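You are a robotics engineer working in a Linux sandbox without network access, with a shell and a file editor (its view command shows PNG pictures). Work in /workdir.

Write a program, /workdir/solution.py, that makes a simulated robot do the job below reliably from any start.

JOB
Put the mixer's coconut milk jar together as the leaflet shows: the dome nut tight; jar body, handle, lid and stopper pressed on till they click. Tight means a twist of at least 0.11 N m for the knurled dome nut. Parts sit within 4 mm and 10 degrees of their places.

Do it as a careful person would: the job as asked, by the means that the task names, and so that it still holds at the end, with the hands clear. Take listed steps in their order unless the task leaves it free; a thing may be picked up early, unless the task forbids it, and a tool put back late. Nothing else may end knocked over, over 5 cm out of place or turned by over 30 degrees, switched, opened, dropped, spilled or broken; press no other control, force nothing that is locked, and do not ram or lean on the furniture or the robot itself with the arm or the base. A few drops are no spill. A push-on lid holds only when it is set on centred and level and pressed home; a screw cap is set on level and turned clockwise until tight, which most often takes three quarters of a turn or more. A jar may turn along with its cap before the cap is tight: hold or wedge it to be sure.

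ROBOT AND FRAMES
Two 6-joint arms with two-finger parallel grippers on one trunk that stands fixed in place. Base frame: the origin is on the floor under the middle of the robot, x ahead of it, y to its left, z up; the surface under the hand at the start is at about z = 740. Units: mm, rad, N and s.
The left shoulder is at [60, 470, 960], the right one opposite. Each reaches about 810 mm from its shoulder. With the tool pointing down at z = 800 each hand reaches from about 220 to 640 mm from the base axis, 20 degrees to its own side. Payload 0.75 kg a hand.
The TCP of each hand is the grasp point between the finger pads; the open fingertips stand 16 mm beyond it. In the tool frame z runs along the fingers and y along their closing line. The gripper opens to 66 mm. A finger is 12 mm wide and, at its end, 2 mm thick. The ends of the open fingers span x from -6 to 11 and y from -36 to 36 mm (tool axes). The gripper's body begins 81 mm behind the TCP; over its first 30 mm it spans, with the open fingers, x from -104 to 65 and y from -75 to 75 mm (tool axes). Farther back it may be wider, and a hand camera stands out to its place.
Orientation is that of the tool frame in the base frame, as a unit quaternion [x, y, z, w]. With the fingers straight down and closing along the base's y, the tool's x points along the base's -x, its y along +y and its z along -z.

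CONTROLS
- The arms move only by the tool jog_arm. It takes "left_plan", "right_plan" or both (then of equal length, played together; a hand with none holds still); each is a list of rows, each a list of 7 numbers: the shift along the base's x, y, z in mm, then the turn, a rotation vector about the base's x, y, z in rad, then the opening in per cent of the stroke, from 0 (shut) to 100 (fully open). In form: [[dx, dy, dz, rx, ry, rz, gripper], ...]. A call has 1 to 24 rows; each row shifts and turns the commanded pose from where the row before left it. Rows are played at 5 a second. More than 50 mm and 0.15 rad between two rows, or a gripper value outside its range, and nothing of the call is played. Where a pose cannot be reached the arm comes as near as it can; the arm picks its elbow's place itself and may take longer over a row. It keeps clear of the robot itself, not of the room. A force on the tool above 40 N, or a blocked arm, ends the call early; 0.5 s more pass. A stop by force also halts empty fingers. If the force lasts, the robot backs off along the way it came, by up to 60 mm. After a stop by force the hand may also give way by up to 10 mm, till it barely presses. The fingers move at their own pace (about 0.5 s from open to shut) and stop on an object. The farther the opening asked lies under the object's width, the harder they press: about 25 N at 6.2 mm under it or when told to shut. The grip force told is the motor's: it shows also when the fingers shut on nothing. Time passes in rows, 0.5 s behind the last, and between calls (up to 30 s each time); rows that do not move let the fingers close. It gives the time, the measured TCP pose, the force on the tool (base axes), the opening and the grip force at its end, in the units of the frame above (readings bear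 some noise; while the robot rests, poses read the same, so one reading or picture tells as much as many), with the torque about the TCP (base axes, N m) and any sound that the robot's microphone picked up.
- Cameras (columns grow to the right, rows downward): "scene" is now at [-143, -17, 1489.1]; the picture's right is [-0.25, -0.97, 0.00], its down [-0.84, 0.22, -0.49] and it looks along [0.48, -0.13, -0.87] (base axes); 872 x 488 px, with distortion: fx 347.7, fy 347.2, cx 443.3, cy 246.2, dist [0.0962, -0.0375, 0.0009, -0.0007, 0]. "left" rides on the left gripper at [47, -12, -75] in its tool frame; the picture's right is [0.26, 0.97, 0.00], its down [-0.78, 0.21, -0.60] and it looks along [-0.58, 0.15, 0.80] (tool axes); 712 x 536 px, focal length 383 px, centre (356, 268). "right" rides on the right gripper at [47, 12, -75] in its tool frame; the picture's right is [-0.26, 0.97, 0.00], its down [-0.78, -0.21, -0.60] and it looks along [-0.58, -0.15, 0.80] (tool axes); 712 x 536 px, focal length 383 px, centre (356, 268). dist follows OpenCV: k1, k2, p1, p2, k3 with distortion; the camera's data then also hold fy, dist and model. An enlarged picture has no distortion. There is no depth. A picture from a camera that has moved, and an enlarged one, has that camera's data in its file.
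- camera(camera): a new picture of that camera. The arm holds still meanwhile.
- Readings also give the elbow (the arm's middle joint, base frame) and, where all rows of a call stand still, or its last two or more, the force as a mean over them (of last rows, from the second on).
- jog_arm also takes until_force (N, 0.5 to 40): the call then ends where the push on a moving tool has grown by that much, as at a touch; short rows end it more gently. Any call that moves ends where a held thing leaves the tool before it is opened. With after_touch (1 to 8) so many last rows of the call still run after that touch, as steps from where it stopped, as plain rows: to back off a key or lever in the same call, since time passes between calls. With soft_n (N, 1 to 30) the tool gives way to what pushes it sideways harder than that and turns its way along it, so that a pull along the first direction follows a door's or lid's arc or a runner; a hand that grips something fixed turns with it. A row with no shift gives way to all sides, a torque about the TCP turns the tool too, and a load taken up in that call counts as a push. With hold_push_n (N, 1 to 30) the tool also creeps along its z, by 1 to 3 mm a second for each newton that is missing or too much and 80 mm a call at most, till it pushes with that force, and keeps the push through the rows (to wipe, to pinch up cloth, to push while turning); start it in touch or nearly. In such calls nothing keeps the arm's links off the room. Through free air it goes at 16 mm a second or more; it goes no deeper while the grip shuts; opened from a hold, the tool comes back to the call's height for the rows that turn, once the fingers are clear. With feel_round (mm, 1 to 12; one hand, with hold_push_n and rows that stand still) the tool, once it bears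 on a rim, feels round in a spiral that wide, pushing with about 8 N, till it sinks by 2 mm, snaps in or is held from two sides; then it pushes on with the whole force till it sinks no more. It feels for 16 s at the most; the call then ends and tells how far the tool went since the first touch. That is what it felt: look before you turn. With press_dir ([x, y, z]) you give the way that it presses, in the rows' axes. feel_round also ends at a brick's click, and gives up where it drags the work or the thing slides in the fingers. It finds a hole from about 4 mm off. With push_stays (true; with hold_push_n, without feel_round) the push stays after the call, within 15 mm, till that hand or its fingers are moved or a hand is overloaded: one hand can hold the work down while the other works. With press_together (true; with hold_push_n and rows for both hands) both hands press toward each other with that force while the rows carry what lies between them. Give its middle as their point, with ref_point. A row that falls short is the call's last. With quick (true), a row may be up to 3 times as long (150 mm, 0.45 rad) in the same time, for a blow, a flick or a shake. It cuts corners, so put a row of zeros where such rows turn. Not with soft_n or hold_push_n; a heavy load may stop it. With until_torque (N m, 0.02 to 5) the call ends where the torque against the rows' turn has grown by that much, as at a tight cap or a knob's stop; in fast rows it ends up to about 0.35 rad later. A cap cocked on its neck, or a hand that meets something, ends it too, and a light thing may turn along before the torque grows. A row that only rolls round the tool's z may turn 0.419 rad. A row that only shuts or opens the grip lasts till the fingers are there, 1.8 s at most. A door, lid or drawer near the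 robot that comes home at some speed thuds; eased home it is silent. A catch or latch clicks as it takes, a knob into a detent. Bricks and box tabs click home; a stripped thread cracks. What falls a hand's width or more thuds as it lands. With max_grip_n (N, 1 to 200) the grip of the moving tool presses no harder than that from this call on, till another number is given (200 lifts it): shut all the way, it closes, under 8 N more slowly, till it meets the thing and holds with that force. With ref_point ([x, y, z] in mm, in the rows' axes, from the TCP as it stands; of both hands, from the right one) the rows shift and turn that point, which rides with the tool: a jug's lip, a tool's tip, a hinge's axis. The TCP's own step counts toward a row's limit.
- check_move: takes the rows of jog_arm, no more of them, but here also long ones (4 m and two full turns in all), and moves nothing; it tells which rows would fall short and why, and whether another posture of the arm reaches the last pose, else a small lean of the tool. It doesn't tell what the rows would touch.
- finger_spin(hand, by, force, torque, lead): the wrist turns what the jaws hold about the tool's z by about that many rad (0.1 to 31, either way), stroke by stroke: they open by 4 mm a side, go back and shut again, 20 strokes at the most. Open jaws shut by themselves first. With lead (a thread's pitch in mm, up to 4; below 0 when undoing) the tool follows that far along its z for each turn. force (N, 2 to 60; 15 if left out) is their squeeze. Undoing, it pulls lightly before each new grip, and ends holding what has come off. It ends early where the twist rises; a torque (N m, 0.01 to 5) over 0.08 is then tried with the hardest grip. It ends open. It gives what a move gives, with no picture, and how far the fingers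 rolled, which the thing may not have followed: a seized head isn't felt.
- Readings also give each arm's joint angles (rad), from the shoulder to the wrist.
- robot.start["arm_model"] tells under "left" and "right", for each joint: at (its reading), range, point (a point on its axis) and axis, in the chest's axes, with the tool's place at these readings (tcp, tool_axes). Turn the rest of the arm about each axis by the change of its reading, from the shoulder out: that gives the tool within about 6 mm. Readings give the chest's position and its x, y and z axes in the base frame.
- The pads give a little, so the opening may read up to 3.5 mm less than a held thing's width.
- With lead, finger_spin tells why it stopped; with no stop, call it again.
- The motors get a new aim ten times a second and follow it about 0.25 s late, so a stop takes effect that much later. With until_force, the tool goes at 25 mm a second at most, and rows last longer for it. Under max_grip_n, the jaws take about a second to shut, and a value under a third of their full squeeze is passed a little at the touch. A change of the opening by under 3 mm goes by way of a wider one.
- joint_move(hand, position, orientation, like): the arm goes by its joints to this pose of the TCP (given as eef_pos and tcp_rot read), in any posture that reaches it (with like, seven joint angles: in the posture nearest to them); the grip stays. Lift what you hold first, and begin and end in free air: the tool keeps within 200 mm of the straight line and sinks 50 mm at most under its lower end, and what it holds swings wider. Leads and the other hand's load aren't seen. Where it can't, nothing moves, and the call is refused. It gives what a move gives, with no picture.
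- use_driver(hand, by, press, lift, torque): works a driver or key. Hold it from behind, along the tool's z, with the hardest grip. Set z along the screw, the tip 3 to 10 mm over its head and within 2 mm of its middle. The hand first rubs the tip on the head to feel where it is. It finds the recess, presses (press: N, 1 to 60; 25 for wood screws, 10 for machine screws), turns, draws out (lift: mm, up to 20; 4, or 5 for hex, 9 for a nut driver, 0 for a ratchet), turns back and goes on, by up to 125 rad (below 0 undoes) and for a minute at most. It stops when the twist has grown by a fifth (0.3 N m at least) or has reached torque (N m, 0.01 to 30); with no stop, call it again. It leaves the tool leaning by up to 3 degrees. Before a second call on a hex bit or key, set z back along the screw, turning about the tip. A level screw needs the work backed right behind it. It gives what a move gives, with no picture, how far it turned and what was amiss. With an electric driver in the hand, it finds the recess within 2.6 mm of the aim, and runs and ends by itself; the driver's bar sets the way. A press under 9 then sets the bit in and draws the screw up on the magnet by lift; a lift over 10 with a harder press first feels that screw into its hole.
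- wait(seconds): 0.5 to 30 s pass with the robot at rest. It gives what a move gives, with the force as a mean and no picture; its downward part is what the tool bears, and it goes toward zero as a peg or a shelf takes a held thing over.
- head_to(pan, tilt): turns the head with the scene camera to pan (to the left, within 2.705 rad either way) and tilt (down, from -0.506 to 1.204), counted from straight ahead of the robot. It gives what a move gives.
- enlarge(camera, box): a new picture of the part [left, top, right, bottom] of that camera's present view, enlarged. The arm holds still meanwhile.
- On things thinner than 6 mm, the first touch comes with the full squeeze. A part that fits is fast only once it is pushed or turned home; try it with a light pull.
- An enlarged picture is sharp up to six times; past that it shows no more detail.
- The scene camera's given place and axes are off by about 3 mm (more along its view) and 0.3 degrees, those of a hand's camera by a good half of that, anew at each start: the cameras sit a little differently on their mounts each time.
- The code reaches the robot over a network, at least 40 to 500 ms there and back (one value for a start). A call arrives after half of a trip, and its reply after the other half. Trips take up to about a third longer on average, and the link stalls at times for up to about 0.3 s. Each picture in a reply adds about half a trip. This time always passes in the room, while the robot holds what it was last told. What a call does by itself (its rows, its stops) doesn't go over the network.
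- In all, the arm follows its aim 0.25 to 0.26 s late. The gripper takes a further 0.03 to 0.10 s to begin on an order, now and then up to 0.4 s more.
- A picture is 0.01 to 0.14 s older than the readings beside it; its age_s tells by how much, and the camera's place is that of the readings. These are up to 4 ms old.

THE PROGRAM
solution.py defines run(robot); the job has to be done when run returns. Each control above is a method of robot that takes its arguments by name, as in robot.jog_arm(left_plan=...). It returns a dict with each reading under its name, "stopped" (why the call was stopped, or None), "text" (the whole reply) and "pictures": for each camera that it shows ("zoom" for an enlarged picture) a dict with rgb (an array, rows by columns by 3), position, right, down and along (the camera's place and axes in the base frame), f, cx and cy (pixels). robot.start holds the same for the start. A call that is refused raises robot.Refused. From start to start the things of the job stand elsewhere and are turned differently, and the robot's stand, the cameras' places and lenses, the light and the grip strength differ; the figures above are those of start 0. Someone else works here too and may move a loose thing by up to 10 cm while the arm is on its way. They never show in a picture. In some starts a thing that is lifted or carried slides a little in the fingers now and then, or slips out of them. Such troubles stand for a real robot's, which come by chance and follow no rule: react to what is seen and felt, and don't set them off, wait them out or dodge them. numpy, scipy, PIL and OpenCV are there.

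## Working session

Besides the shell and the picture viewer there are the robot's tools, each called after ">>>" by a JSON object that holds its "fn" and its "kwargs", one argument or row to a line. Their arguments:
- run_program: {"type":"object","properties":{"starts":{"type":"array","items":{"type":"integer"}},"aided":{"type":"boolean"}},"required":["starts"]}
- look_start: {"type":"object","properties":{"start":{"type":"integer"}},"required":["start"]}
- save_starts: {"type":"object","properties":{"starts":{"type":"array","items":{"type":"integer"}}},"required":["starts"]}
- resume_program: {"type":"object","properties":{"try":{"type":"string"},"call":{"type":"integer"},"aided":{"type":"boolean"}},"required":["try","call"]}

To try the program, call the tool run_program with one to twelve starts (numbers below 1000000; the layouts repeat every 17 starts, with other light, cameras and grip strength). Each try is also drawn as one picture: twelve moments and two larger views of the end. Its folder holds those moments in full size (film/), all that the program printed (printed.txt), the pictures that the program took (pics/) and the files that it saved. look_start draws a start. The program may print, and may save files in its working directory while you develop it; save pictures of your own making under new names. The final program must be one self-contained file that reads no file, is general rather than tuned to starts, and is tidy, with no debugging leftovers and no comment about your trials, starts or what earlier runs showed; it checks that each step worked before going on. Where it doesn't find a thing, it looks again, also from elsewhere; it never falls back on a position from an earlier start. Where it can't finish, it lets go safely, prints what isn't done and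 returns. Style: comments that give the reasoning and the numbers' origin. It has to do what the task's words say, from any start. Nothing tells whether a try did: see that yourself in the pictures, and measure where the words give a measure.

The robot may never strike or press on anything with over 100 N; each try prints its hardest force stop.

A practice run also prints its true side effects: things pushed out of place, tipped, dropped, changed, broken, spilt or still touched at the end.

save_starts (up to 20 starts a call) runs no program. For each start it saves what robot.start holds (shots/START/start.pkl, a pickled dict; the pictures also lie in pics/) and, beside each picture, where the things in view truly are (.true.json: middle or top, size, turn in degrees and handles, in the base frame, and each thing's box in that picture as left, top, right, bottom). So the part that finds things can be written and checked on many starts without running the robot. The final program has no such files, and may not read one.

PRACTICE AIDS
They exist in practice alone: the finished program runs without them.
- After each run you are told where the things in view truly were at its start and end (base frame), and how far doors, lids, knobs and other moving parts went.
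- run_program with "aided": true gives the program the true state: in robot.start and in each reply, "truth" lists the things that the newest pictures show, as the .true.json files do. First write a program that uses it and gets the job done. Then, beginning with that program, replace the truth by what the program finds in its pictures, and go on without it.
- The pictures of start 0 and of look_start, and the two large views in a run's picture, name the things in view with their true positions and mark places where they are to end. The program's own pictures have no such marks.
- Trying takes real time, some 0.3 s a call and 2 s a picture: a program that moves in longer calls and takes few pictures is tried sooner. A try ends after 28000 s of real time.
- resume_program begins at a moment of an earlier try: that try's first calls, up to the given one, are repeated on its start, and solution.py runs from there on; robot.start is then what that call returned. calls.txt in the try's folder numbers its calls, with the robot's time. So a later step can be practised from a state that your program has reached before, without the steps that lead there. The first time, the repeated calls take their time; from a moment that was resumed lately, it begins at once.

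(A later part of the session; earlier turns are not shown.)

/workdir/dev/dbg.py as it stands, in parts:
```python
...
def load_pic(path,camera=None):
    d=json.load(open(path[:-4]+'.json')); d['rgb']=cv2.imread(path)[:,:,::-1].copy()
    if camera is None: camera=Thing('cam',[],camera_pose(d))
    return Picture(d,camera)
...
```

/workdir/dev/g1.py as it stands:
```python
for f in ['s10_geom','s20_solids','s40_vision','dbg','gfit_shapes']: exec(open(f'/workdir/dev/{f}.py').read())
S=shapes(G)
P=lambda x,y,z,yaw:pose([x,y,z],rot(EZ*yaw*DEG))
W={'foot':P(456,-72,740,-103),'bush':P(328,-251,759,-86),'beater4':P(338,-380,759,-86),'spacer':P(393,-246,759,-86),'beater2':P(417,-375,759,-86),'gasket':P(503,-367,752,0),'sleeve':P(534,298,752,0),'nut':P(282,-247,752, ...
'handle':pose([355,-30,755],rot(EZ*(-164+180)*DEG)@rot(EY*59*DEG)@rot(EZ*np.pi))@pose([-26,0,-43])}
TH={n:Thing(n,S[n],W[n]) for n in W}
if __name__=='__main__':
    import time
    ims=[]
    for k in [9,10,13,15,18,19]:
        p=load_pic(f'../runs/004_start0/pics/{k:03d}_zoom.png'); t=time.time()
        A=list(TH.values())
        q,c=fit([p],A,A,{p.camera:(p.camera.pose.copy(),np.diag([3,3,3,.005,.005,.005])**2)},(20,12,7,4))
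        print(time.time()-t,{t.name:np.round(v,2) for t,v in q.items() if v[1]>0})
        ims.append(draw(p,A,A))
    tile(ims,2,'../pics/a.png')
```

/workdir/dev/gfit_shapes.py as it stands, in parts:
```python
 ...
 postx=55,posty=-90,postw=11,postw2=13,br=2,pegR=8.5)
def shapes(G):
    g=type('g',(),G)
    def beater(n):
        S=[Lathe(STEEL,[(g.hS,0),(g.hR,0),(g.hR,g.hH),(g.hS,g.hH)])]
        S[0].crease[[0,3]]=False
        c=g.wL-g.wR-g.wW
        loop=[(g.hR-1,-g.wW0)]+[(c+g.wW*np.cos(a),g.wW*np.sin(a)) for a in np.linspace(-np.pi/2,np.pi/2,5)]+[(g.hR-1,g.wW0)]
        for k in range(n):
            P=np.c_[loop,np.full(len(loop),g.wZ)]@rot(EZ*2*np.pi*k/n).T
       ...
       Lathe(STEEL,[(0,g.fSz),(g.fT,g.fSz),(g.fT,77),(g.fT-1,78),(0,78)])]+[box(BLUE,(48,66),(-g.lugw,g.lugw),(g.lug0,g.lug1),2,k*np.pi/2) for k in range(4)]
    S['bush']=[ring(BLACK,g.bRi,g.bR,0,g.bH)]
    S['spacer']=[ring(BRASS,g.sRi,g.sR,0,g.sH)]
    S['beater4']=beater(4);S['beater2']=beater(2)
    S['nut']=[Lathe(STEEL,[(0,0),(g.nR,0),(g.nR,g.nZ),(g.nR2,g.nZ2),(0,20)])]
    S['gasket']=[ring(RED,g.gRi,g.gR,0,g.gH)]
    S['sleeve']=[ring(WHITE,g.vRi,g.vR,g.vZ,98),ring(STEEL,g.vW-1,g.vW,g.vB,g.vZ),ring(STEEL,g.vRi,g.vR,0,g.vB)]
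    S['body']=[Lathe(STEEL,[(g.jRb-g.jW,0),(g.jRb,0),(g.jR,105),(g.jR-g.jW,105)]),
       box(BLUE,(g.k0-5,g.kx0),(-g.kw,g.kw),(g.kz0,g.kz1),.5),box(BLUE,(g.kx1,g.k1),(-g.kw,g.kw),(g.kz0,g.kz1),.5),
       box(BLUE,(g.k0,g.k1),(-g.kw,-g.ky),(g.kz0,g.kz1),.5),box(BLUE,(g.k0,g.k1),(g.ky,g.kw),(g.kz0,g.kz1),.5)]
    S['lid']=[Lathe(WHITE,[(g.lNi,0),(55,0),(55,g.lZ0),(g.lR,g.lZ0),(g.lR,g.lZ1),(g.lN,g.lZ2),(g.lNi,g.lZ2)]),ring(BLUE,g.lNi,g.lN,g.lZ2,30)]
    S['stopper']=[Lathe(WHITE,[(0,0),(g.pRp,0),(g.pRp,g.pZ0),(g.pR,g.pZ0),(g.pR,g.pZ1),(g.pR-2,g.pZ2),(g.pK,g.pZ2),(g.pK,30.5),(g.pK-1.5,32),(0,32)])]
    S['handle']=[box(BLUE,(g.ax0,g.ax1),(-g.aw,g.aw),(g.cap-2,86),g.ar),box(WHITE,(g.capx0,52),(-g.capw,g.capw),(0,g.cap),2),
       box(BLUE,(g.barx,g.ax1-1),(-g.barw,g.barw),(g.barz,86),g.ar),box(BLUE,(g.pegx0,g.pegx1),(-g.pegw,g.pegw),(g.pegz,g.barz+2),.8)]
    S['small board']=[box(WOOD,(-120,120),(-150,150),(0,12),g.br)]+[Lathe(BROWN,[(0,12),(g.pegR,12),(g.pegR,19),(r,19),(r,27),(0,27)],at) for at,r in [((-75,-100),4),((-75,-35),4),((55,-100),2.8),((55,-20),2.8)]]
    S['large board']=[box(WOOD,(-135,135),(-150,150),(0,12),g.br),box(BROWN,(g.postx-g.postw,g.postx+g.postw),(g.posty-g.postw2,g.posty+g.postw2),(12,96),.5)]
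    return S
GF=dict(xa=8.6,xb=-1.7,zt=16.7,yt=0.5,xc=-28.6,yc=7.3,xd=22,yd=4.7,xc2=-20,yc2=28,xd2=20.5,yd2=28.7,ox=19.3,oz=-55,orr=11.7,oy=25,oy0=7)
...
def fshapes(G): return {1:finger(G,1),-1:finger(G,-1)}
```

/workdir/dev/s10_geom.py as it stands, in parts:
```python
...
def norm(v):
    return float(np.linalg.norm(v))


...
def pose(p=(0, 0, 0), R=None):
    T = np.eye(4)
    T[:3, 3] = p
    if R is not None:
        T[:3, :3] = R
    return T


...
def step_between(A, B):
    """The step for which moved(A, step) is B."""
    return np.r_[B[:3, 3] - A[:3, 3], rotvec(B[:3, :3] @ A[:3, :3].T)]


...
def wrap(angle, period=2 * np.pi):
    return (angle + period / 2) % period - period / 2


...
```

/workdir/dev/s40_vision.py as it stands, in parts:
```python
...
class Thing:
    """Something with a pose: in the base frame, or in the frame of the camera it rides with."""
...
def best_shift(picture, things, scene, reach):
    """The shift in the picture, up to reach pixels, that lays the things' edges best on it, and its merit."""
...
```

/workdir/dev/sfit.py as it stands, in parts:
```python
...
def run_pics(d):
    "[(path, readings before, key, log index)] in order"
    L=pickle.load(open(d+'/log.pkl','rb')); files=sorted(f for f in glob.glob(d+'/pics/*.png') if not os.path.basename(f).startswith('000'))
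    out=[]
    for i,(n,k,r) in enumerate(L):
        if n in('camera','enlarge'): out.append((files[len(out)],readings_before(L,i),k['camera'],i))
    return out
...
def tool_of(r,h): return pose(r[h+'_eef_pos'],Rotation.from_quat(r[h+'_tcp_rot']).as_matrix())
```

View /workdir/pics/a.png

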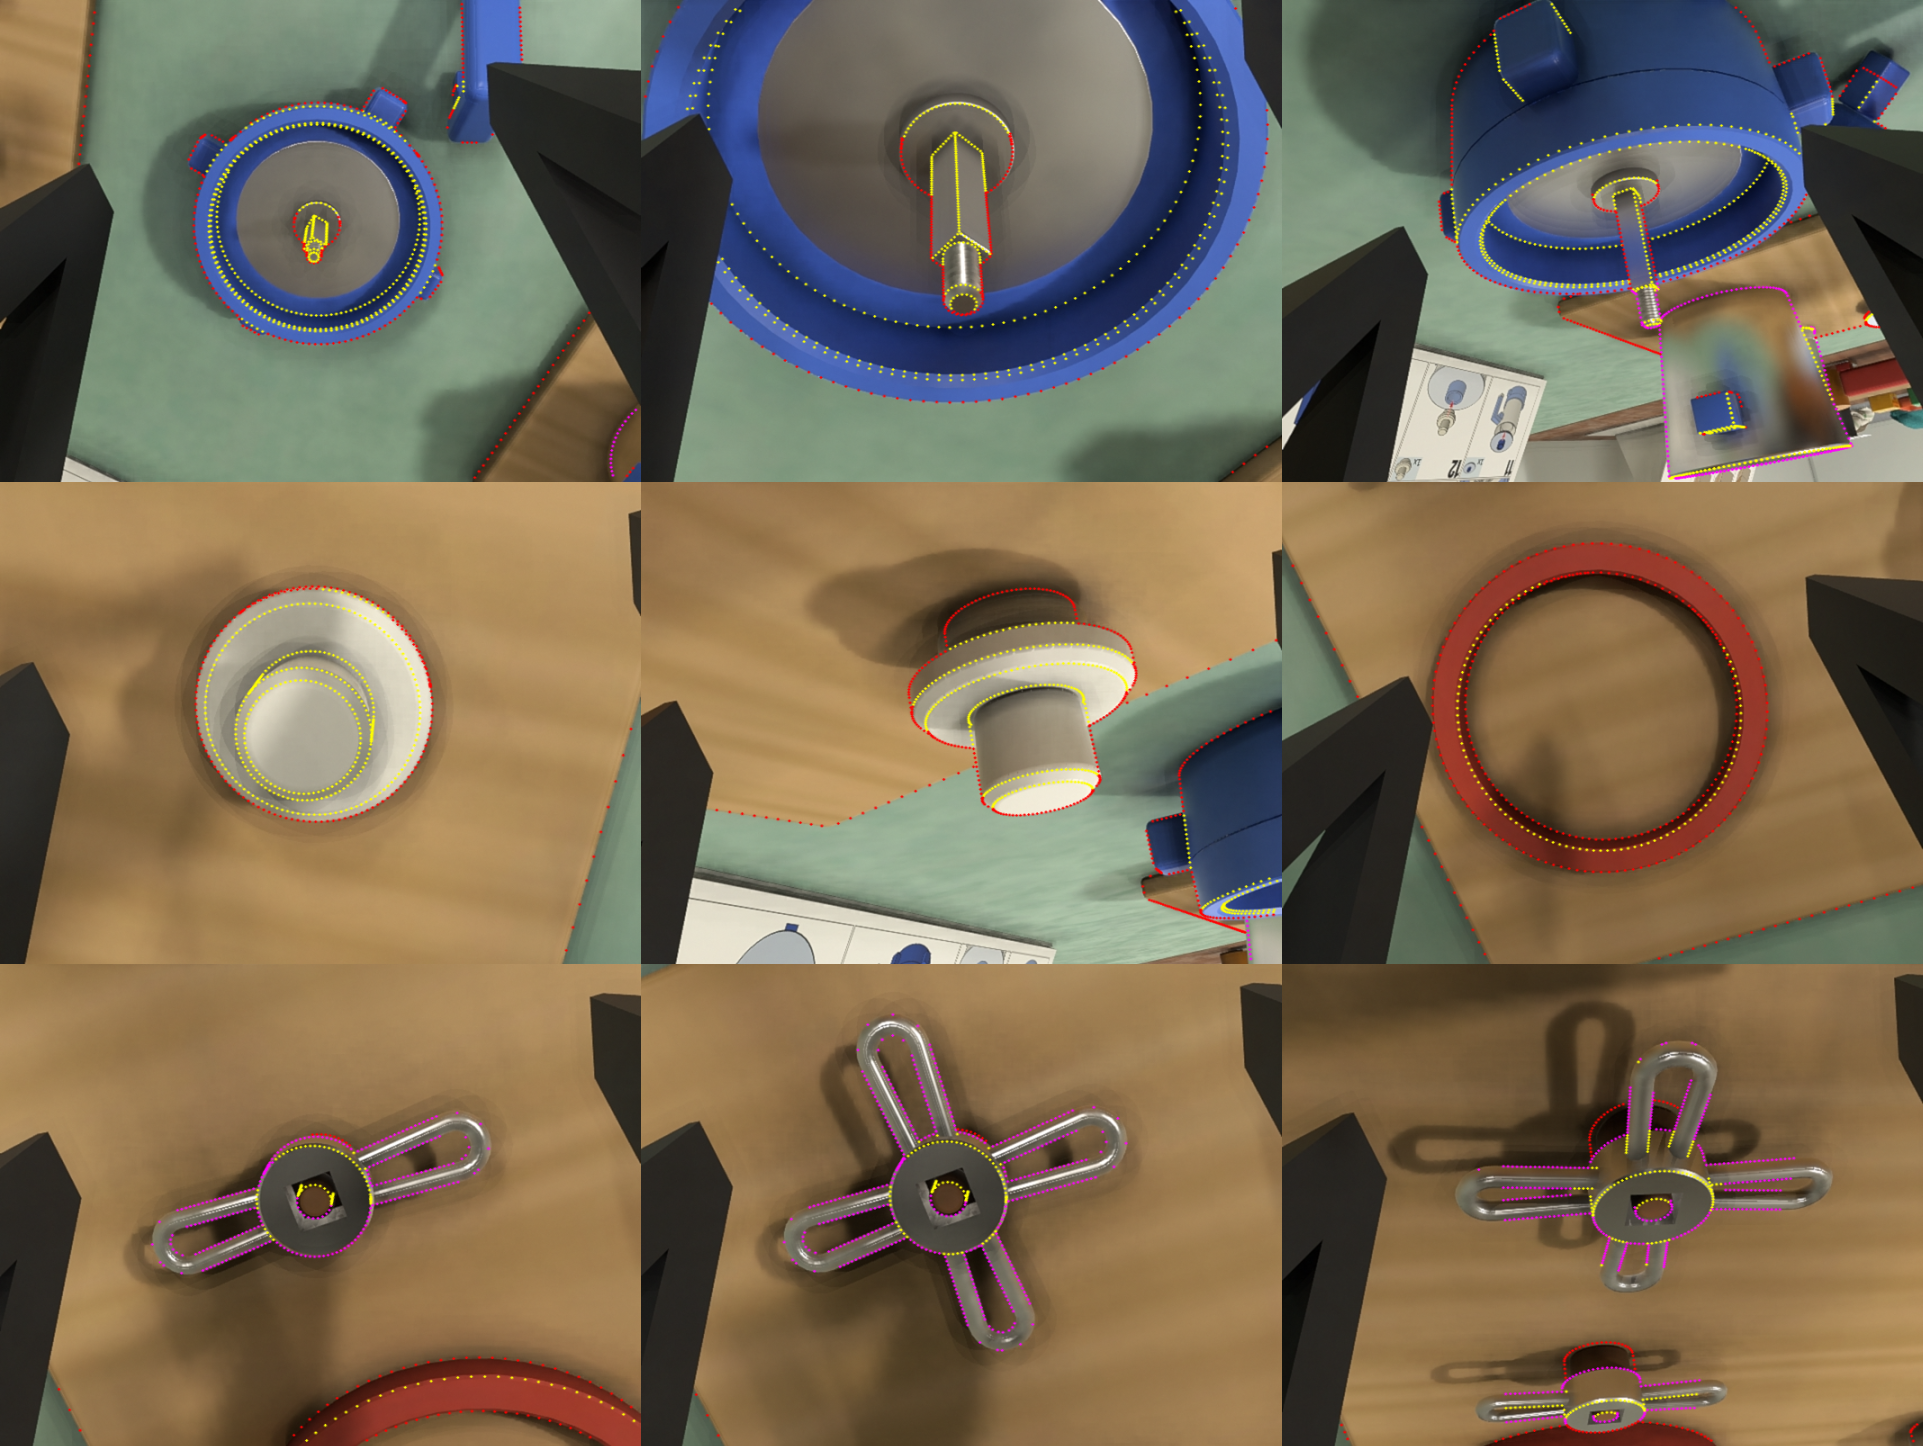

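View /workdir/pics/b.png

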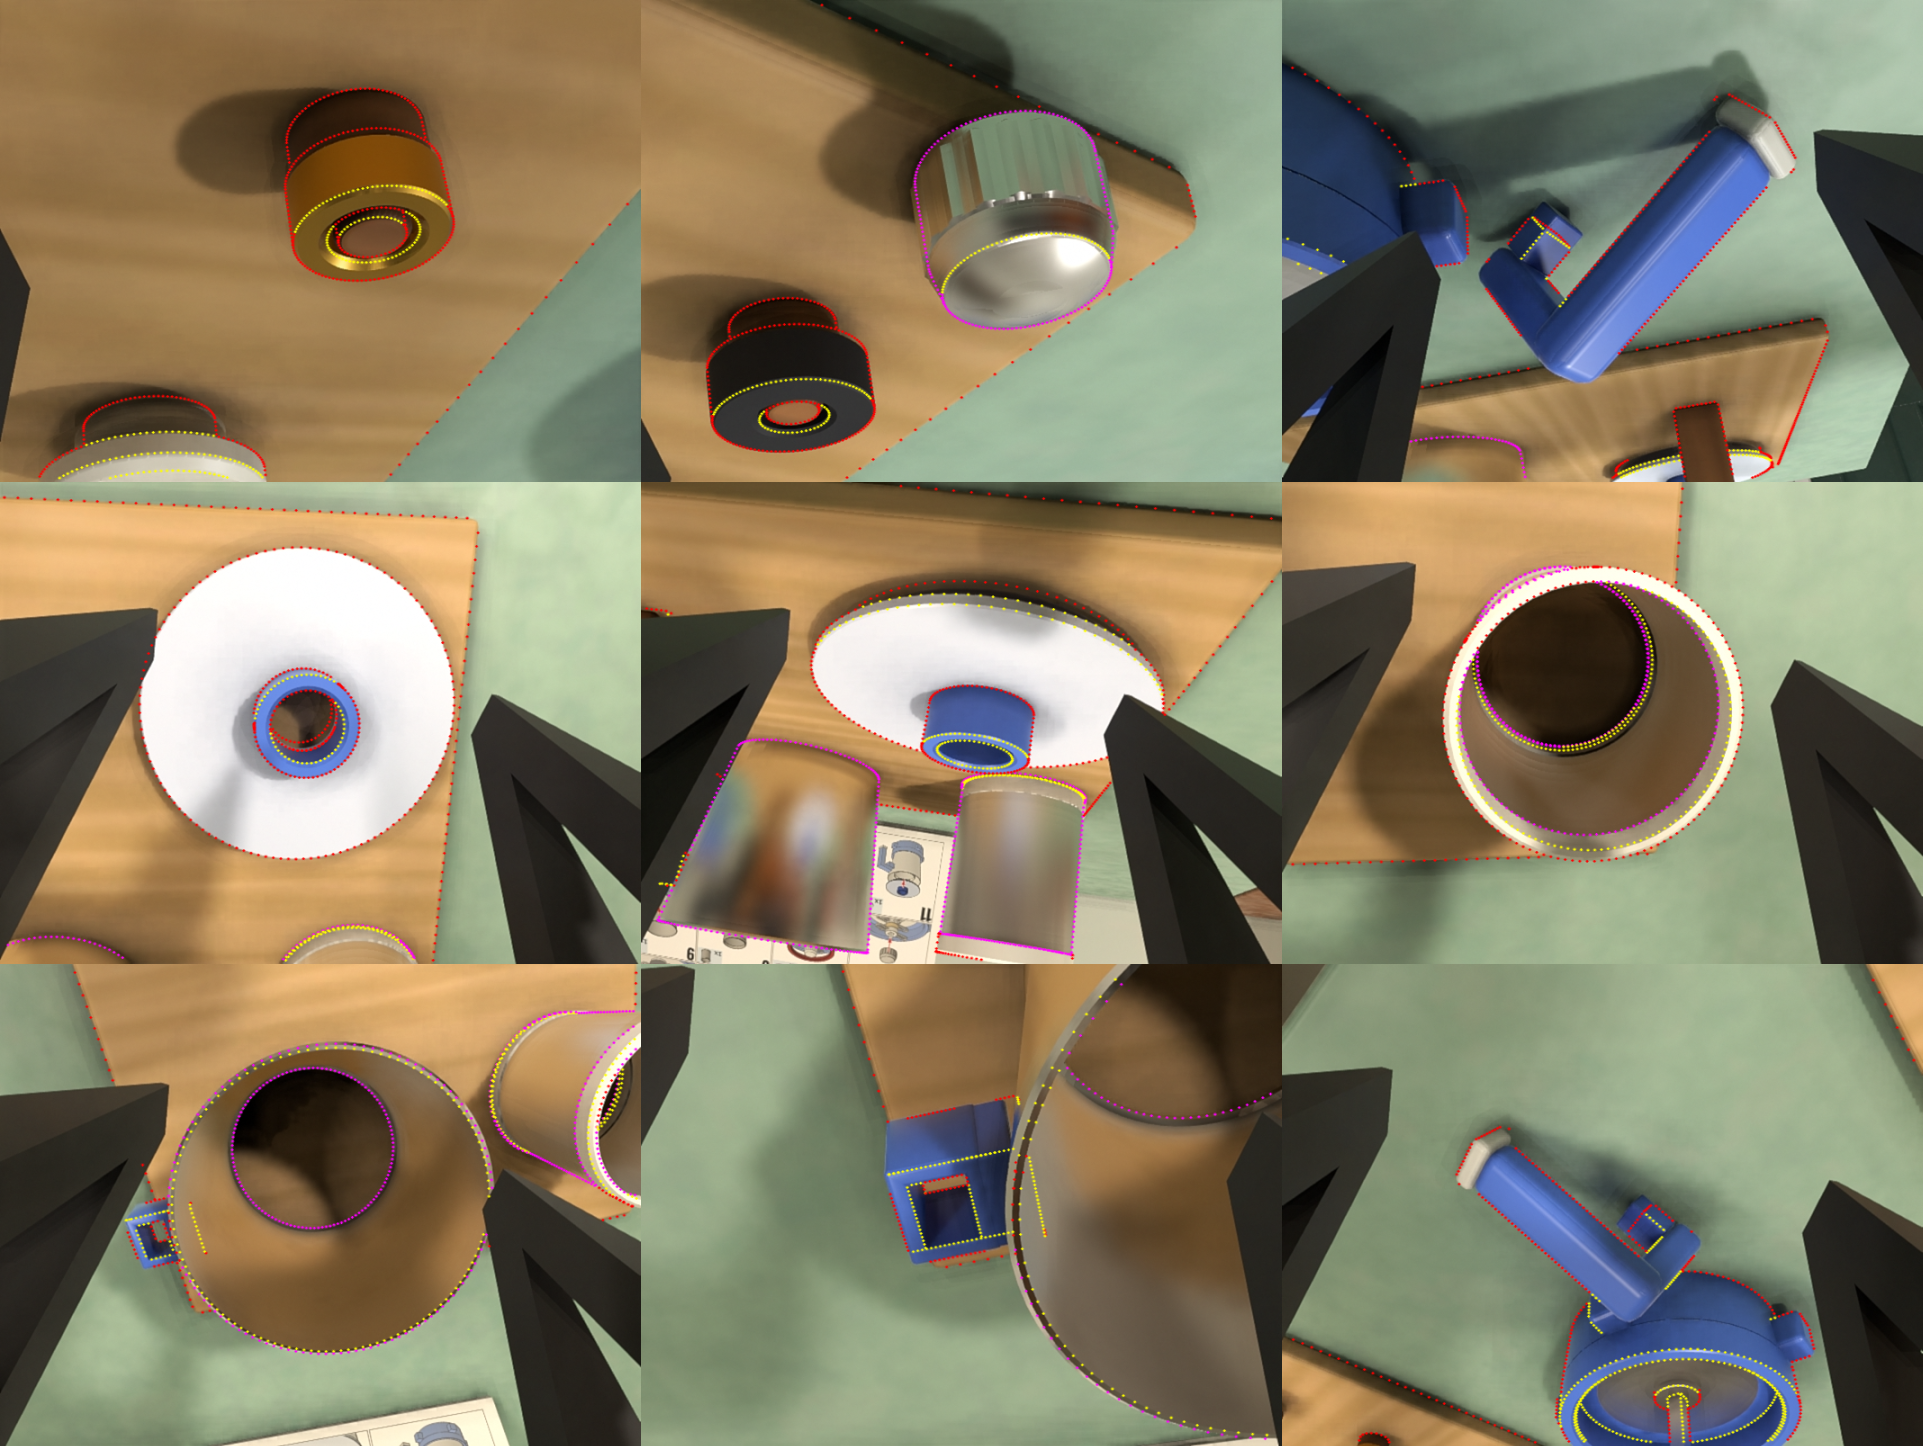

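```bash
cd /workdir/dev; cat > s30_kin.py <<'E'
# ---------------------------------------------------------------------------
# Arm kinematics. Link lengths are those that reproduce the TCP readings from
# the joint readings; the left arm mirrors the right one in joints 1, 4 and 6.
# ---------------------------------------------------------------------------
SIDE = {"right": 1, "left": -1}
UPPER_ARM, ELBOW_SET, FOREARM, HAND = 300.0, 59.55, 300.0, 199.8
JOINT_LOW = np.array([-3.054, -1.815, 0.035, -3.054, -1.832, -3.054])
JOINT_HIGH = np.array([3.054, 1.221, 3.106, 3.054, 2.199, 3.054])


def shoulder(side):
    return np.array([60.0, -470.0 * side, 960.0])


def chain(side, q):
    """The tool's pose, and each joint's axis and a point on it."""
    R, p, axes, points = np.eye(3), shoulder(side), [], []
    links = ((0, 0, 0), (ELBOW_SET, 0, UPPER_ARM), (0, 0, FOREARM), (0, 0, 0), (0, 0, 0), (0, 0, HAND))
    for angle, axis, link in zip(q, (side * EZ, EY, EY, side * EZ, EY, side * EZ), links):
        axes.append(R @ axis)
        points.append(p)
        R = R @ rot(axis * angle)
        p = p + R @ link
    return pose(p, R), np.array(axes), np.array(points)


def forward(side, q):
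    return chain(side, q)[0]


def jacobian(side, q, point=None):
    """Shift (of the TCP, or of a point that rides with it) and turn for each joint's turn."""
    T, axes, points = chain(side, q)
    return np.vstack([np.cross(axes, (T[:3, 3] if point is None else point) - points).T, axes.T])


def inverse(side, T):
    """Joint angles for a tool pose, elbow up and wrist bent down; None beyond the arm's length."""
    wrist = T[:3, 3] - HAND * T[:3, 2] - shoulder(side)
    upper, span = np.hypot(UPPER_ARM, ELBOW_SET), norm(wrist)
    if not 60 < span < upper + FOREARM:
        return None
    bend = np.arccos((span ** 2 - upper ** 2 - FOREARM ** 2) / (2 * upper * FOREARM))
    lean = np.arctan2(np.hypot(*wrist[:2]), wrist[2]) - np.arctan2(FOREARM * np.sin(bend), upper + FOREARM * np.cos(bend))
    set_angle, waist = np.arctan2(ELBOW_SET, UPPER_ARM), np.arctan2(wrist[1], wrist[0])
    R = (rot(EZ * waist) @ rot(EY * (lean + bend))).T @ T[:3, :3]
    return np.array([side * waist, lean - set_angle, bend + set_angle, side * np.arctan2(R[1, 2], R[0, 2]),
                     np.arccos(np.clip(R[2, 2], -1, 1)), side * np.arctan2(R[2, 1], -R[2, 0])])


E
python3 - <<'E'
import pickle
G=pickle.load(open('g3.pkl','rb'))[0]
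G.update(fPz=30.8,fC=1.5,pegz=55,vB=8,pRp=13,ar=3.5,capx0=33.5,k0=60,nZ=13)
s=open('gfit_shapes.py').read()
i=s.index('def shapes')
s='G='+repr({k:round(v,2) for k,v in G.items()})+'\n'+s[i:]
s=s.replace("[(0,0),(g.pRp,0),(g.pRp,g.pZ0)","[(0,0),(g.pRp-2,0),(g.pRp,2.5),(g.pRp,g.pZ0)").replace("(g.k0-5,g.kx0)","(56,g.kx0)")
open('gfit_shapes.py','w').write(s)
E
cat > g4.py <<'E'
exec(open('/workdir/dev/g1.py').read().split("if __name__")[0])
for f in ['sfit','s30_kin']: exec(open(f'/workdir/dev/{f}.py').read())
import sys
FS=fshapes(GF)
for n,T in pickle.load(open('g3.pkl','rb'))[1].items(): TH[n].pose=T
def mount_of(path,h,w):
    c=Thing('c',[],MOUNT[h].copy()); p=load_pic(path,c); F=[Thing(s,FS[s][:1],pose([0,s*w/2,0])) for s in(1,-1)]
    fit([p],F,F,{c:(c.pose.copy(),cov(1.5,1.5,1.5,.002,.002,.002))},(20,12,7,4,3)); return c.pose
d=sys.argv[1]
A=[t for t in TH.values() if not(d=='007_start0' and t.name=='foot')]
mounts={h:mount_of(f'../runs/{d}/pics/000_{h}.png',h,66) for h in MOUNT}
out=[]
for p1,r,h,i in run_pics('../runs/'+d):
    a=load_pic(p1); c=a.camera; c0=c.pose.copy(); w=r[h+'_grip_width']
    if w<60 or 'zoom' in p1: continue
    F=[Thing(s,FS[s],inv(mounts[h])@pose([0,s*w/2,0]),c) for s in(1,-1)]
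    sh,m=best_shift(a,A,A+F,50); aim(c,a,sh)
    q,C=fit([a],A,A+F,{c:(c0,cov(10,10,10,.06,.06,.06))},(30,20,20,12,7,4,3))
    ag=sum(v[0]*v[1] for v in q.values())/max(1,sum(v[1] for v in q.values()))
    # reported tool pose at picture time
    Tt=c.pose@inv(mounts[h]); q0=np.array(r[h+'_joint angles'])[[0,1,3,4,5,6]]
    out.append(dict(h=h,q=q0,T=Tt,cam=c.pose,c0=c0,C=C[c],ag=ag,r=r,i=i))
    dq=wrap(inverse(SIDE[h],Tt)-q0)
    print(i,h[0],'%.2f'%ag,'q',q0,'dq',(dq*1000).round(),'err',step_between(tool_of(r,h),Tt)*[1,1,1,57.3,57.3,57.3],'sd',np.sqrt(np.diag(C[c]))[[0,3]]*[1,57.3],flush=True)
pickle.dump(out,open(f'cal_{d}.pkl','wb'))
E
export OMP_NUM_THREADS=1; python3 g4.py 007_start17 > o1.txt & python3 g4.py 007_start0 > o2.txt; wait; cat o1.txt; cut -c1-95 o2.txt
```

```text
10 r 0.92 q [0.67 0.31 1.59 0.01 1.25 0.14] dq [ -6. -13.  16.  30. -23.  26.] err [-1.7   2.44  1.38  1.96  0.17 -2.35] sd [1.63 0.2 ]
12 r 0.83 q [ 0.88  0.34  1.77 -0.28  0.78 -1.01] dq [ -8.  -8.  10.  36. -20.  20.] err [-1.17  1.91  0.77  2.28  0.89 -2.24] sd [1.   0.14]
14 r 0.90 q [ 0.69  0.11  2.21 -0.22  0.53 -0.56] dq [ -4. -10.  11.  32. -20.  27.] err [-1.21  1.55  1.4   2.24  0.24 -2.81] sd [0.42 0.07]
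16 r 0.97 q [ 0.63  0.1   2.13 -0.09  0.89  0.49] dq [ -4.  -9.   6.  30. -15.  30.] err [-1.54  3.37  1.13  1.8   0.05 -2.86] sd [0.47 0.18]
18 r 0.93 q [ 0.56 -0.02  1.96  0.09  1.19 -1.59] dq [-12. -12.   4.  35. -11.  15.] err [-0.35  2.67  2.78  2.03  0.25 -2.32] sd [1.98 0.17]
21 r 0.94 q [ 0.55 -0.02  1.94  0.09  1.19 -1.61] dq [-11. -12.   9.  35. -13.  18.] err [-0.92  2.62  2.29  1.96  0.22 -2.33] sd [2.   0.17]
24 r 0.93 q [ 0.56 -0.04  1.96  0.09  1.19 -1.6 ] dq [-12. -10.   8.  35. -12.  18.] err [-0.57  2.46  2.29  2.04  0.16 -2.4 ] sd [2.   0.17]
27 r 0.93 q [ 0.56 -0.03  1.94  0.09  1.19 -1.61] dq [-12. -11.   8.  35. -13.  20.] err [-0.67  2.46  2.44  1.97  0.29 -2.45] sd [2.01 0.17]
30 r 0.93 q [ 0.56 -0.03  1.95  0.09  1.19 -1.59] dq [-10. -12.   7.  35. -13.  17.] err [-0.84  2.56  2.45  2.08  0.29 -2.35] sd [2.04 0.17]
33 r 0.93 q [ 0.55 -0.04  1.96  0.1   1.18 -1.61] dq [-11. -11.   6.  30. -10.  20.] err [-0.36  1.95  2.69  1.76  0.3  -2.31] sd [2.05 0.17]
36 r 0.93 q [ 0.56 -0.03  1.94  0.09  1.19 -1.59] dq [-12. -11.   8.  37. -13.  15.] err [-0.74  2.59  2.46  2.08  0.27 -2.36] sd [2.03 0.17]
39 r 0.94 q [ 0.98  0.14  1.95 -0.17  0.77  1.9 ] dq [-2. -7.  1. 27. -8. 33.] err [-1.9   2.78  2.7   1.97  1.11 -2.58] sd [0.9  0.12]
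41 r 0.97 q [ 0.09  0.27  1.73  0.18  1.17 -0.36] dq [ -9.  -9.  10.  26. -18.  18.] err [ 1.39  0.74  1.66  1.47 -0.61 -2.31] sd [1.54 0.29]
43 r 0.96 q [ 0.28  0.11  1.84  0.15  1.23 -0.34] dq [-11. -10.  10.  29. -16.  23.] err [ 0.14  1.54  1.79  1.62 -0.33 -2.5 ] sd [1.39 0.26]
45 r 0.96 q [ 0.65  0.46  1.34 -0.16  1.46  1.23] dq [ -4.  -7.   9.  27. -17.  33.] err [-1.89  3.27  0.    1.82 -0.1  -2.15] sd [1.15 0.3 ]
47 r 0.89 q [ 0.75  0.52  1.22 -0.21  1.42  0.38] dq [ -6.  -5.   4.  30. -13.  27.] err [-1.25  2.73  0.73  1.9   0.39 -1.95] sd [2.09 0.21]
50 r 0.88 q [ 0.75  0.55  1.2  -0.21  1.42  0.37] dq [ -7.  -5.   2.  30. -10.  29.] err [-1.22  2.79  0.46  2.01  0.5  -2.11] sd [2.06 0.21]
53 r 0.89 q [ 0.76  0.51  1.22 -0.22  1.42  0.38] dq [ -6.  -4.   3.  29. -12.  29.] err [-0.93  3.06  0.17  1.95  0.33 -2.  ] sd [2.06 0.21]
56 r 0.89 q [ 0.76  0.52  1.21 -0.21  1.42  0.36] dq [ -6.  -7.   4.  30. -13.  29.] err [-1.46  2.85  0.55  2.03  0.44 -2.1 ] sd [2.09 0.21]
59 r 0.89 q [ 0.76  0.55  1.2  -0.22  1.42  0.38] dq [ -7.  -7.   6.  31. -15.  22.] err [-1.48  3.21  0.19  2.08  0.54 -1.67] sd [2.03 0.21]
62 r 0.85 q [ 0.76  0.52  1.22 -0.21  1.41  0.37] dq [-6. -4.  3. 28. -9. 26.] err [-1.03  2.59  0.91  1.87  0.44 -1.91] sd [2.06 0.2 ]
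65 r 0.89 q [ 0.76  0.55  1.2  -0.22  1.42  0.38] dq [ -7.  -7.   6.  33. -14.  27.] err [-1.43  2.88  0.11  2.05  0.51 -2.14] sd [1.99 0.21]
67 r 0.93 q [0.69 0.24 1.92 0.   0.51 1.15] dq [ -4.  -8.   5.  25. -12.  34.] err [ 0.25  0.95  3.09  2.18  0.7  -2.56] sd [1.43 0.3 ]
69 r 0.97 q [ 0.8  -0.13  2.1  -0.27  1.08  0.7 ] dq [ -3. -12.   8.  27. -13.  30.] err [-3.36  2.29  0.5   2.03  0.3  -2.21] sd [0.92 0.2 ]
71 r 0.85 q [ 0.61  0.63  1.02  0.06  1.63 -0.46] dq [-10. -11.  10.  34. -15.  21.] err [-0.27  1.94  1.83  1.8   0.43 -1.8 ] sd [1.74 0.15]
73 r 0.99 q [0.13 0.15 1.79 0.1  1.15 0.71] dq [-13. -15.  21.  30. -26.  13.] err [-0.46  0.31  0.32  1.84 -0.8  -2.25] sd [3.57 0.56]
75 r 0.98 q [ 0.62  0.04  2.23 -0.09  0.85  0.99] dq [ -1.  -7.   6.  24. -11.  31.] err [-1.48  3.31  0.86  1.53  0.02 -2.7 ] sd [0.53 0.24]
77 r 0.94 q [ 0.74  0.01  2.12 -0.04  0.63  0.48] dq [ -6. -12.   6.  32. -15.  24.] err [-0.62  1.92  3.08  2.29  0.59 -2.49] sd [1.07 0.13]
79 r 0.95 q [ 0.71  0.1   2.05 -0.16  0.87 -1.46] dq [ -7. -12.   9.  35. -16.  21.] err [-1.88  2.5   1.13  2.21  0.21 -2.44] sd [1.25 0.12]
87 l 0.77 q [0.67 0.32 1.6  0.   1.24 0.14] dq [  6.   1.  -4. -36.   9.  25.] err [ 1.66  3.69  0.06  1.88 -0.84  0.29] sd [0.84 0.19]
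89 l 0.78 q [ 0.79 -0.04  2.05  0.04  0.89  1.53] dq [ 11.   9.  -9. -46.  16.  35.] err [ 1.98  2.47 -1.05  1.97 -0.7   0.17] sd [1.12 0.19]
91 l 0.83 q [ 0.84  0.21  1.67 -0.03  1.28 -0.45] dq [  8.   7.  -9. -37.  13.  20.] err [ 2.92  3.38 -0.15  1.98 -1.09  0.15] sd [0.92 0.08]
93 l 0.81 q [ 1.04  0.23  1.76 -0.07  0.95  1.18] dq [ 11.   8.  -7. -47.  17.  36.] err [ 2.03  2.18 -1.2   1.82 -1.33  0.28] sd [0.92 0.14]
95 l 0.73 q [ 0.75  0.05  1.96 -0.14  0.83 -0.01] dq [ 16.   5.  -1. -53.   8.  42.] err [ 0.91  1.35 -0.97  1.86 -1.1   0.1 ] sd [0.89 0.17]
98 l 0.72 q [ 0.74  0.06  1.96 -0.14  0.83 -0.03] dq [ 16.   6.  -3. -50.  11.  42.] err [ 0.48  1.43 -0.9   1.79 -1.02  0.23] sd [0.9  0.16]
101 l 0.73 q [ 0.76  0.04  1.98 -0.14  0.83 -0.02] dq [ 16.   7.  -4. -49.  10.  42.] err [ 1.01  0.96 -0.72  1.77 -0.99  0.17] sd [0.9  0.16]
104 l 0.73 q [ 0.75  0.05  1.96 -0.14  0.84 -0.02] dq [ 16.   7.  -2. -48.   9.  41.] err [ 0.68  0.99 -1.13  1.72 -1.01  0.23] sd [0.9  0.17]
107 l 0.72 q [ 0.74  0.05  1.97 -0.13  0.83 -0.04] dq [ 16.   6.  -4. -51.   9.  44.] err [ 0.64  1.19 -0.7   1.76 -0.93  0.16] sd [0.93 0.17]
109 l 0.82 q [0.94 0.24 1.74 0.01 1.24 1.69] dq [  8.  11. -13. -42.  20.  29.] err [ 3.34  2.65 -0.93  2.3  -1.23  0.13] sd [1.17 0.33]
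111 l 0.77 q [ 0.85  0.3   1.7  -0.15  1.03 -1.2 ] dq [  6.   4.  -8. -36.  15.  19.] err [ 2.74  2.8   0.78  1.62 -1.03 -0.01] sd [1.15 0.09]
113 l 0.80 q [ 0.9   0.2   1.83 -0.08  1.24  0.75] dq [ 10.   6.  -6. -42.  17.  35.] err [ 2.81  3.41  0.8   2.11 -1.45  0.43] sd [0.76 0.18]
115 l 0.75 q [0.69 0.2  1.72 0.05 1.02 0.08] dq [  7.   5.  -5. -34.   8.  23.] err [ 1.46  2.51 -0.84  1.49 -0.57  0.22] sd [1.06 0.21]
117 l 0.82 q [ 0.73 -0.12  2.1   0.01  0.96  0.68] dq [ 13.   3.  -1. -45.  10.  33.] err [ 0.64  3.26 -0.78  1.9  -0.88 -0.04] sd [1.14 0.17]
120 l 0.82 q [ 0.72 -0.11  2.11  0.01  0.96  0.67] dq [ 13.   3.  -3. -44.  11.  33.] err [ 0.94  3.21 -0.9   2.03 -0.71  0.02] sd [1.11 0.17]
123 l 0.82 q [ 0.73 -0.13  2.13  0.01  0.96  0.68] dq [ 13.   6.  -5. -42.  10.  31.] err [ 1.49  2.69 -1.05  1.87 -0.83  0.02] sd [1.13 0.19]
126 l 0.82 q [ 0.73 -0.13  2.12  0.01  0.96  0.68] dq [ 13.   5.  -4. -45.  12.  34.] err [ 0.97  2.75 -1.11  1.94 -0.82 -0.02] sd [1.15 0.18]
129 l 0.82 q [ 0.73 -0.13  2.12  0.01  0.96  0.68] dq [ 14.   5.  -3. -46.  10.  34.] err [ 1.22  2.98 -0.85  1.93 -0.81  0.02] sd [1.16 0.17]
131 l 0.91 q [ 1.05  0.41  1.48 -0.25  1.11 -1.  ] dq [  6.   5.  -5. -38.  10.  18.] err [ 3.02  2.2  -0.04  1.33 -1.58  0.07] sd [1.94 0.14]
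10 r 0.92 q [0.67 0.31 1.59 0.02 1.24 0.14] dq [ -6. -15.  21.  26. -30.  27.] err [-1.77  2.47
12 r 0.80 q [ 0.88  0.34  1.78 -0.28  0.78 -1.01] dq [-12. -18.  11.  38. -15.   6.] err [-0.31
14 r 0.85 q [ 0.69  0.11  2.22 -0.24  0.53 -0.54] dq [ -6. -10.  11.  38. -20.  19.] err [-1.19
16 r 0.97 q [ 0.63  0.1   2.13 -0.09  0.89  0.48] dq [ -3.  -9.   8.  28. -16.  29.] err [-1.22
18 r 0.92 q [ 0.56 -0.01  1.93  0.09  1.2  -1.58] dq [-12. -10.   4.  39.  -8.   6.] err [-1.2 
21 r 0.93 q [ 0.56 -0.01  1.92  0.1   1.2  -1.6 ] dq [-13. -12.   8.  37. -13.  14.] err [-1.04
24 r 0.92 q [ 0.56 -0.03  1.94  0.1   1.2  -1.59] dq [-12. -10.   7.  37. -12.  14.] err [-0.46
27 r 0.92 q [ 0.56 -0.02  1.93  0.09  1.2  -1.61] dq [-12. -10.   6.  39. -11.  15.] err [-0.57
30 r 0.92 q [ 0.56 -0.02  1.93  0.09  1.2  -1.58] dq [-12. -11.   7.  38. -12.  13.] err [-0.94
33 r 0.93 q [ 0.56 -0.03  1.93  0.1   1.2  -1.6 ] dq [-13. -10.   5.  34. -11.  13.] err [-0.2 
36 r 0.93 q [ 0.57 -0.01  1.92  0.09  1.21 -1.58] dq [-11. -12.   8.  42. -17.  13.] err [-1.05
39 r 0.97 q [ 0.99  0.14  1.94 -0.18  0.78  1.91] dq [ 1. -5.  0. 21. -7. 38.] err [-2.17  2.78
41 r 0.96 q [ 0.09  0.26  1.74  0.18  1.17 -0.36] dq [-12. -11.  13.  31. -22.  11.] err [ 0.97
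43 r 0.96 q [ 0.28  0.11  1.84  0.14  1.22 -0.34] dq [-11. -14.  15.  29. -19.  18.] err [-0.2 
45 r 0.95 q [ 0.65  0.45  1.34 -0.16  1.46  1.23] dq [ -3.  -7.   8.  24. -14.  31.] err [-1.65
47 r 0.95 q [ 0.75  0.53  1.21 -0.22  1.42  0.39] dq [ -5. -10.  13.  28. -19.  27.] err [-2.02
50 r 0.95 q [ 0.75  0.55  1.2  -0.22  1.42  0.38] dq [ -6. -13.  14.  30. -20.  27.] err [-2.21
53 r 0.95 q [ 0.76  0.53  1.21 -0.22  1.42  0.38] dq [ -6. -11.  13.  28. -17.  25.] err [-1.43
56 r 0.95 q [ 0.76  0.53  1.2  -0.22  1.43  0.37] dq [ -5. -12.  14.  28. -19.  27.] err [-1.78
59 r 0.95 q [ 0.76  0.55  1.19 -0.22  1.43  0.39] dq [ -5. -12.  15.  28. -20.  24.] err [-2.11
62 r 0.95 q [ 0.75  0.52  1.21 -0.21  1.42  0.38] dq [ -4. -11.  13.  24. -17.  29.] err [-1.87
65 r 0.95 q [ 0.76  0.56  1.19 -0.22  1.43  0.38] dq [ -6. -14.  16.  28. -23.  27.] err [-2.05
67 r 0.99 q [ 0.69  0.24  1.92 -0.01  0.5   1.17] dq [ -2.  -9.   9.  15. -16.  42.] err [-0.54
69 r 0.97 q [ 0.8  -0.14  2.1  -0.26  1.09  0.69] dq [  1. -14.  11.  22. -13.  30.] err [-4.05
71 r 0.77 q [ 0.62  0.62  1.04  0.06  1.61 -0.46] dq [-10. -16.  21.  34. -23.  17.] err [-0.56
73 r 0.99 q [0.14 0.15 1.78 0.1  1.15 0.72] dq [ -9. -15.  19.  26. -25.  18.] err [-0.42  0.49
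75 r 0.98 q [ 0.62  0.04  2.22 -0.09  0.87  0.99] dq [ -2. -10.   8.  22. -14.  32.] err [-1.57
77 r 0.95 q [ 0.75  0.01  2.13 -0.05  0.62  0.5 ] dq [ -4. -11.   8.  25. -19.  32.] err [-0.28
79 r 0.95 q [ 0.71  0.1   2.04 -0.16  0.89 -1.46] dq [ -8. -12.   8.  40. -18.  13.] err [-1.65
87 l 0.77 q [0.67 0.32 1.6  0.   1.23 0.15] dq [ 10.  -2. -10. -35.  21.  28.] err [ 0.4   2.71
89 l 0.79 q [ 0.79 -0.04  2.05  0.05  0.89  1.52] dq [ 12.   4. -16. -44.  26.  37.] err [ 1.26
91 l 0.83 q [ 0.84  0.2   1.68 -0.03  1.28 -0.45] dq [  8.   1. -10. -38.  24.  23.] err [ 1.51
93 l 0.82 q [ 1.03  0.23  1.76 -0.07  0.95  1.16] dq [ 11.   4. -13. -40.  26.  31.] err [ 1.3 
95 l 0.71 q [ 0.76  0.06  1.96 -0.13  0.83 -0.01] dq [ 19.  -0.  -6. -48.  22.  41.] err [-1.34
98 l 0.70 q [ 0.74  0.06  1.96 -0.13  0.83 -0.03] dq [ 16.  -2.  -4. -45.  22.  39.] err [-1.61
101 l 0.71 q [ 0.75  0.04  1.97 -0.14  0.83 -0.02] dq [ 19.   0.  -5. -47.  22.  42.] err [-1.2
104 l 0.72 q [ 0.75  0.05  1.96 -0.13  0.83 -0.02] dq [ 20.  -1.  -4. -47.  22.  45.] err [-1.7
107 l 0.71 q [ 0.74  0.05  1.97 -0.13  0.82 -0.04] dq [ 20.  -1.  -3. -51.  22.  49.] err [-1.8
109 l 0.82 q [0.94 0.24 1.75 0.   1.22 1.7 ] dq [ 11.  13. -25. -40.  31.  32.] err [ 3.31  0.9
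111 l 0.76 q [ 0.85  0.3   1.7  -0.14  1.02 -1.21] dq [  6.  -5.  -7. -38.  25.  21.] err [ 1.4
113 l 0.77 q [ 0.9   0.21  1.82 -0.09  1.26  0.76] dq [ 14.   4. -15. -36.  26.  32.] err [ 1.8
115 l 0.73 q [0.69 0.2  1.72 0.06 1.03 0.07] dq [  9.  -4.  -4. -36.  11.  27.] err [ 0.17  2.5
117 l 0.81 q [ 0.73 -0.12  2.1   0.01  0.97  0.68] dq [ 16.  -5.  -1. -41.  18.  37.] err [-0.9
120 l 0.81 q [ 0.72 -0.12  2.1   0.01  0.96  0.68] dq [ 15.  -4.  -4. -41.  21.  36.] err [-0.9
123 l 0.81 q [ 0.73 -0.13  2.12  0.01  0.96  0.69] dq [ 16.  -2.  -7. -41.  20.  33.] err [-0.2
126 l 0.81 q [ 0.74 -0.13  2.12  0.    0.96  0.7 ] dq [ 15.  -2.  -7. -41.  20.  33.] err [-0.2
129 l 0.82 q [ 0.73 -0.13  2.12  0.01  0.96  0.68] dq [ 15.  -2.  -5. -40.  19.  34.] err [-0.4
131 l 0.92 q [ 1.05  0.41  1.47 -0.25  1.11 -1.02] dq [  4.   2. -12. -31.  28.  13.] err [ 3.2
```

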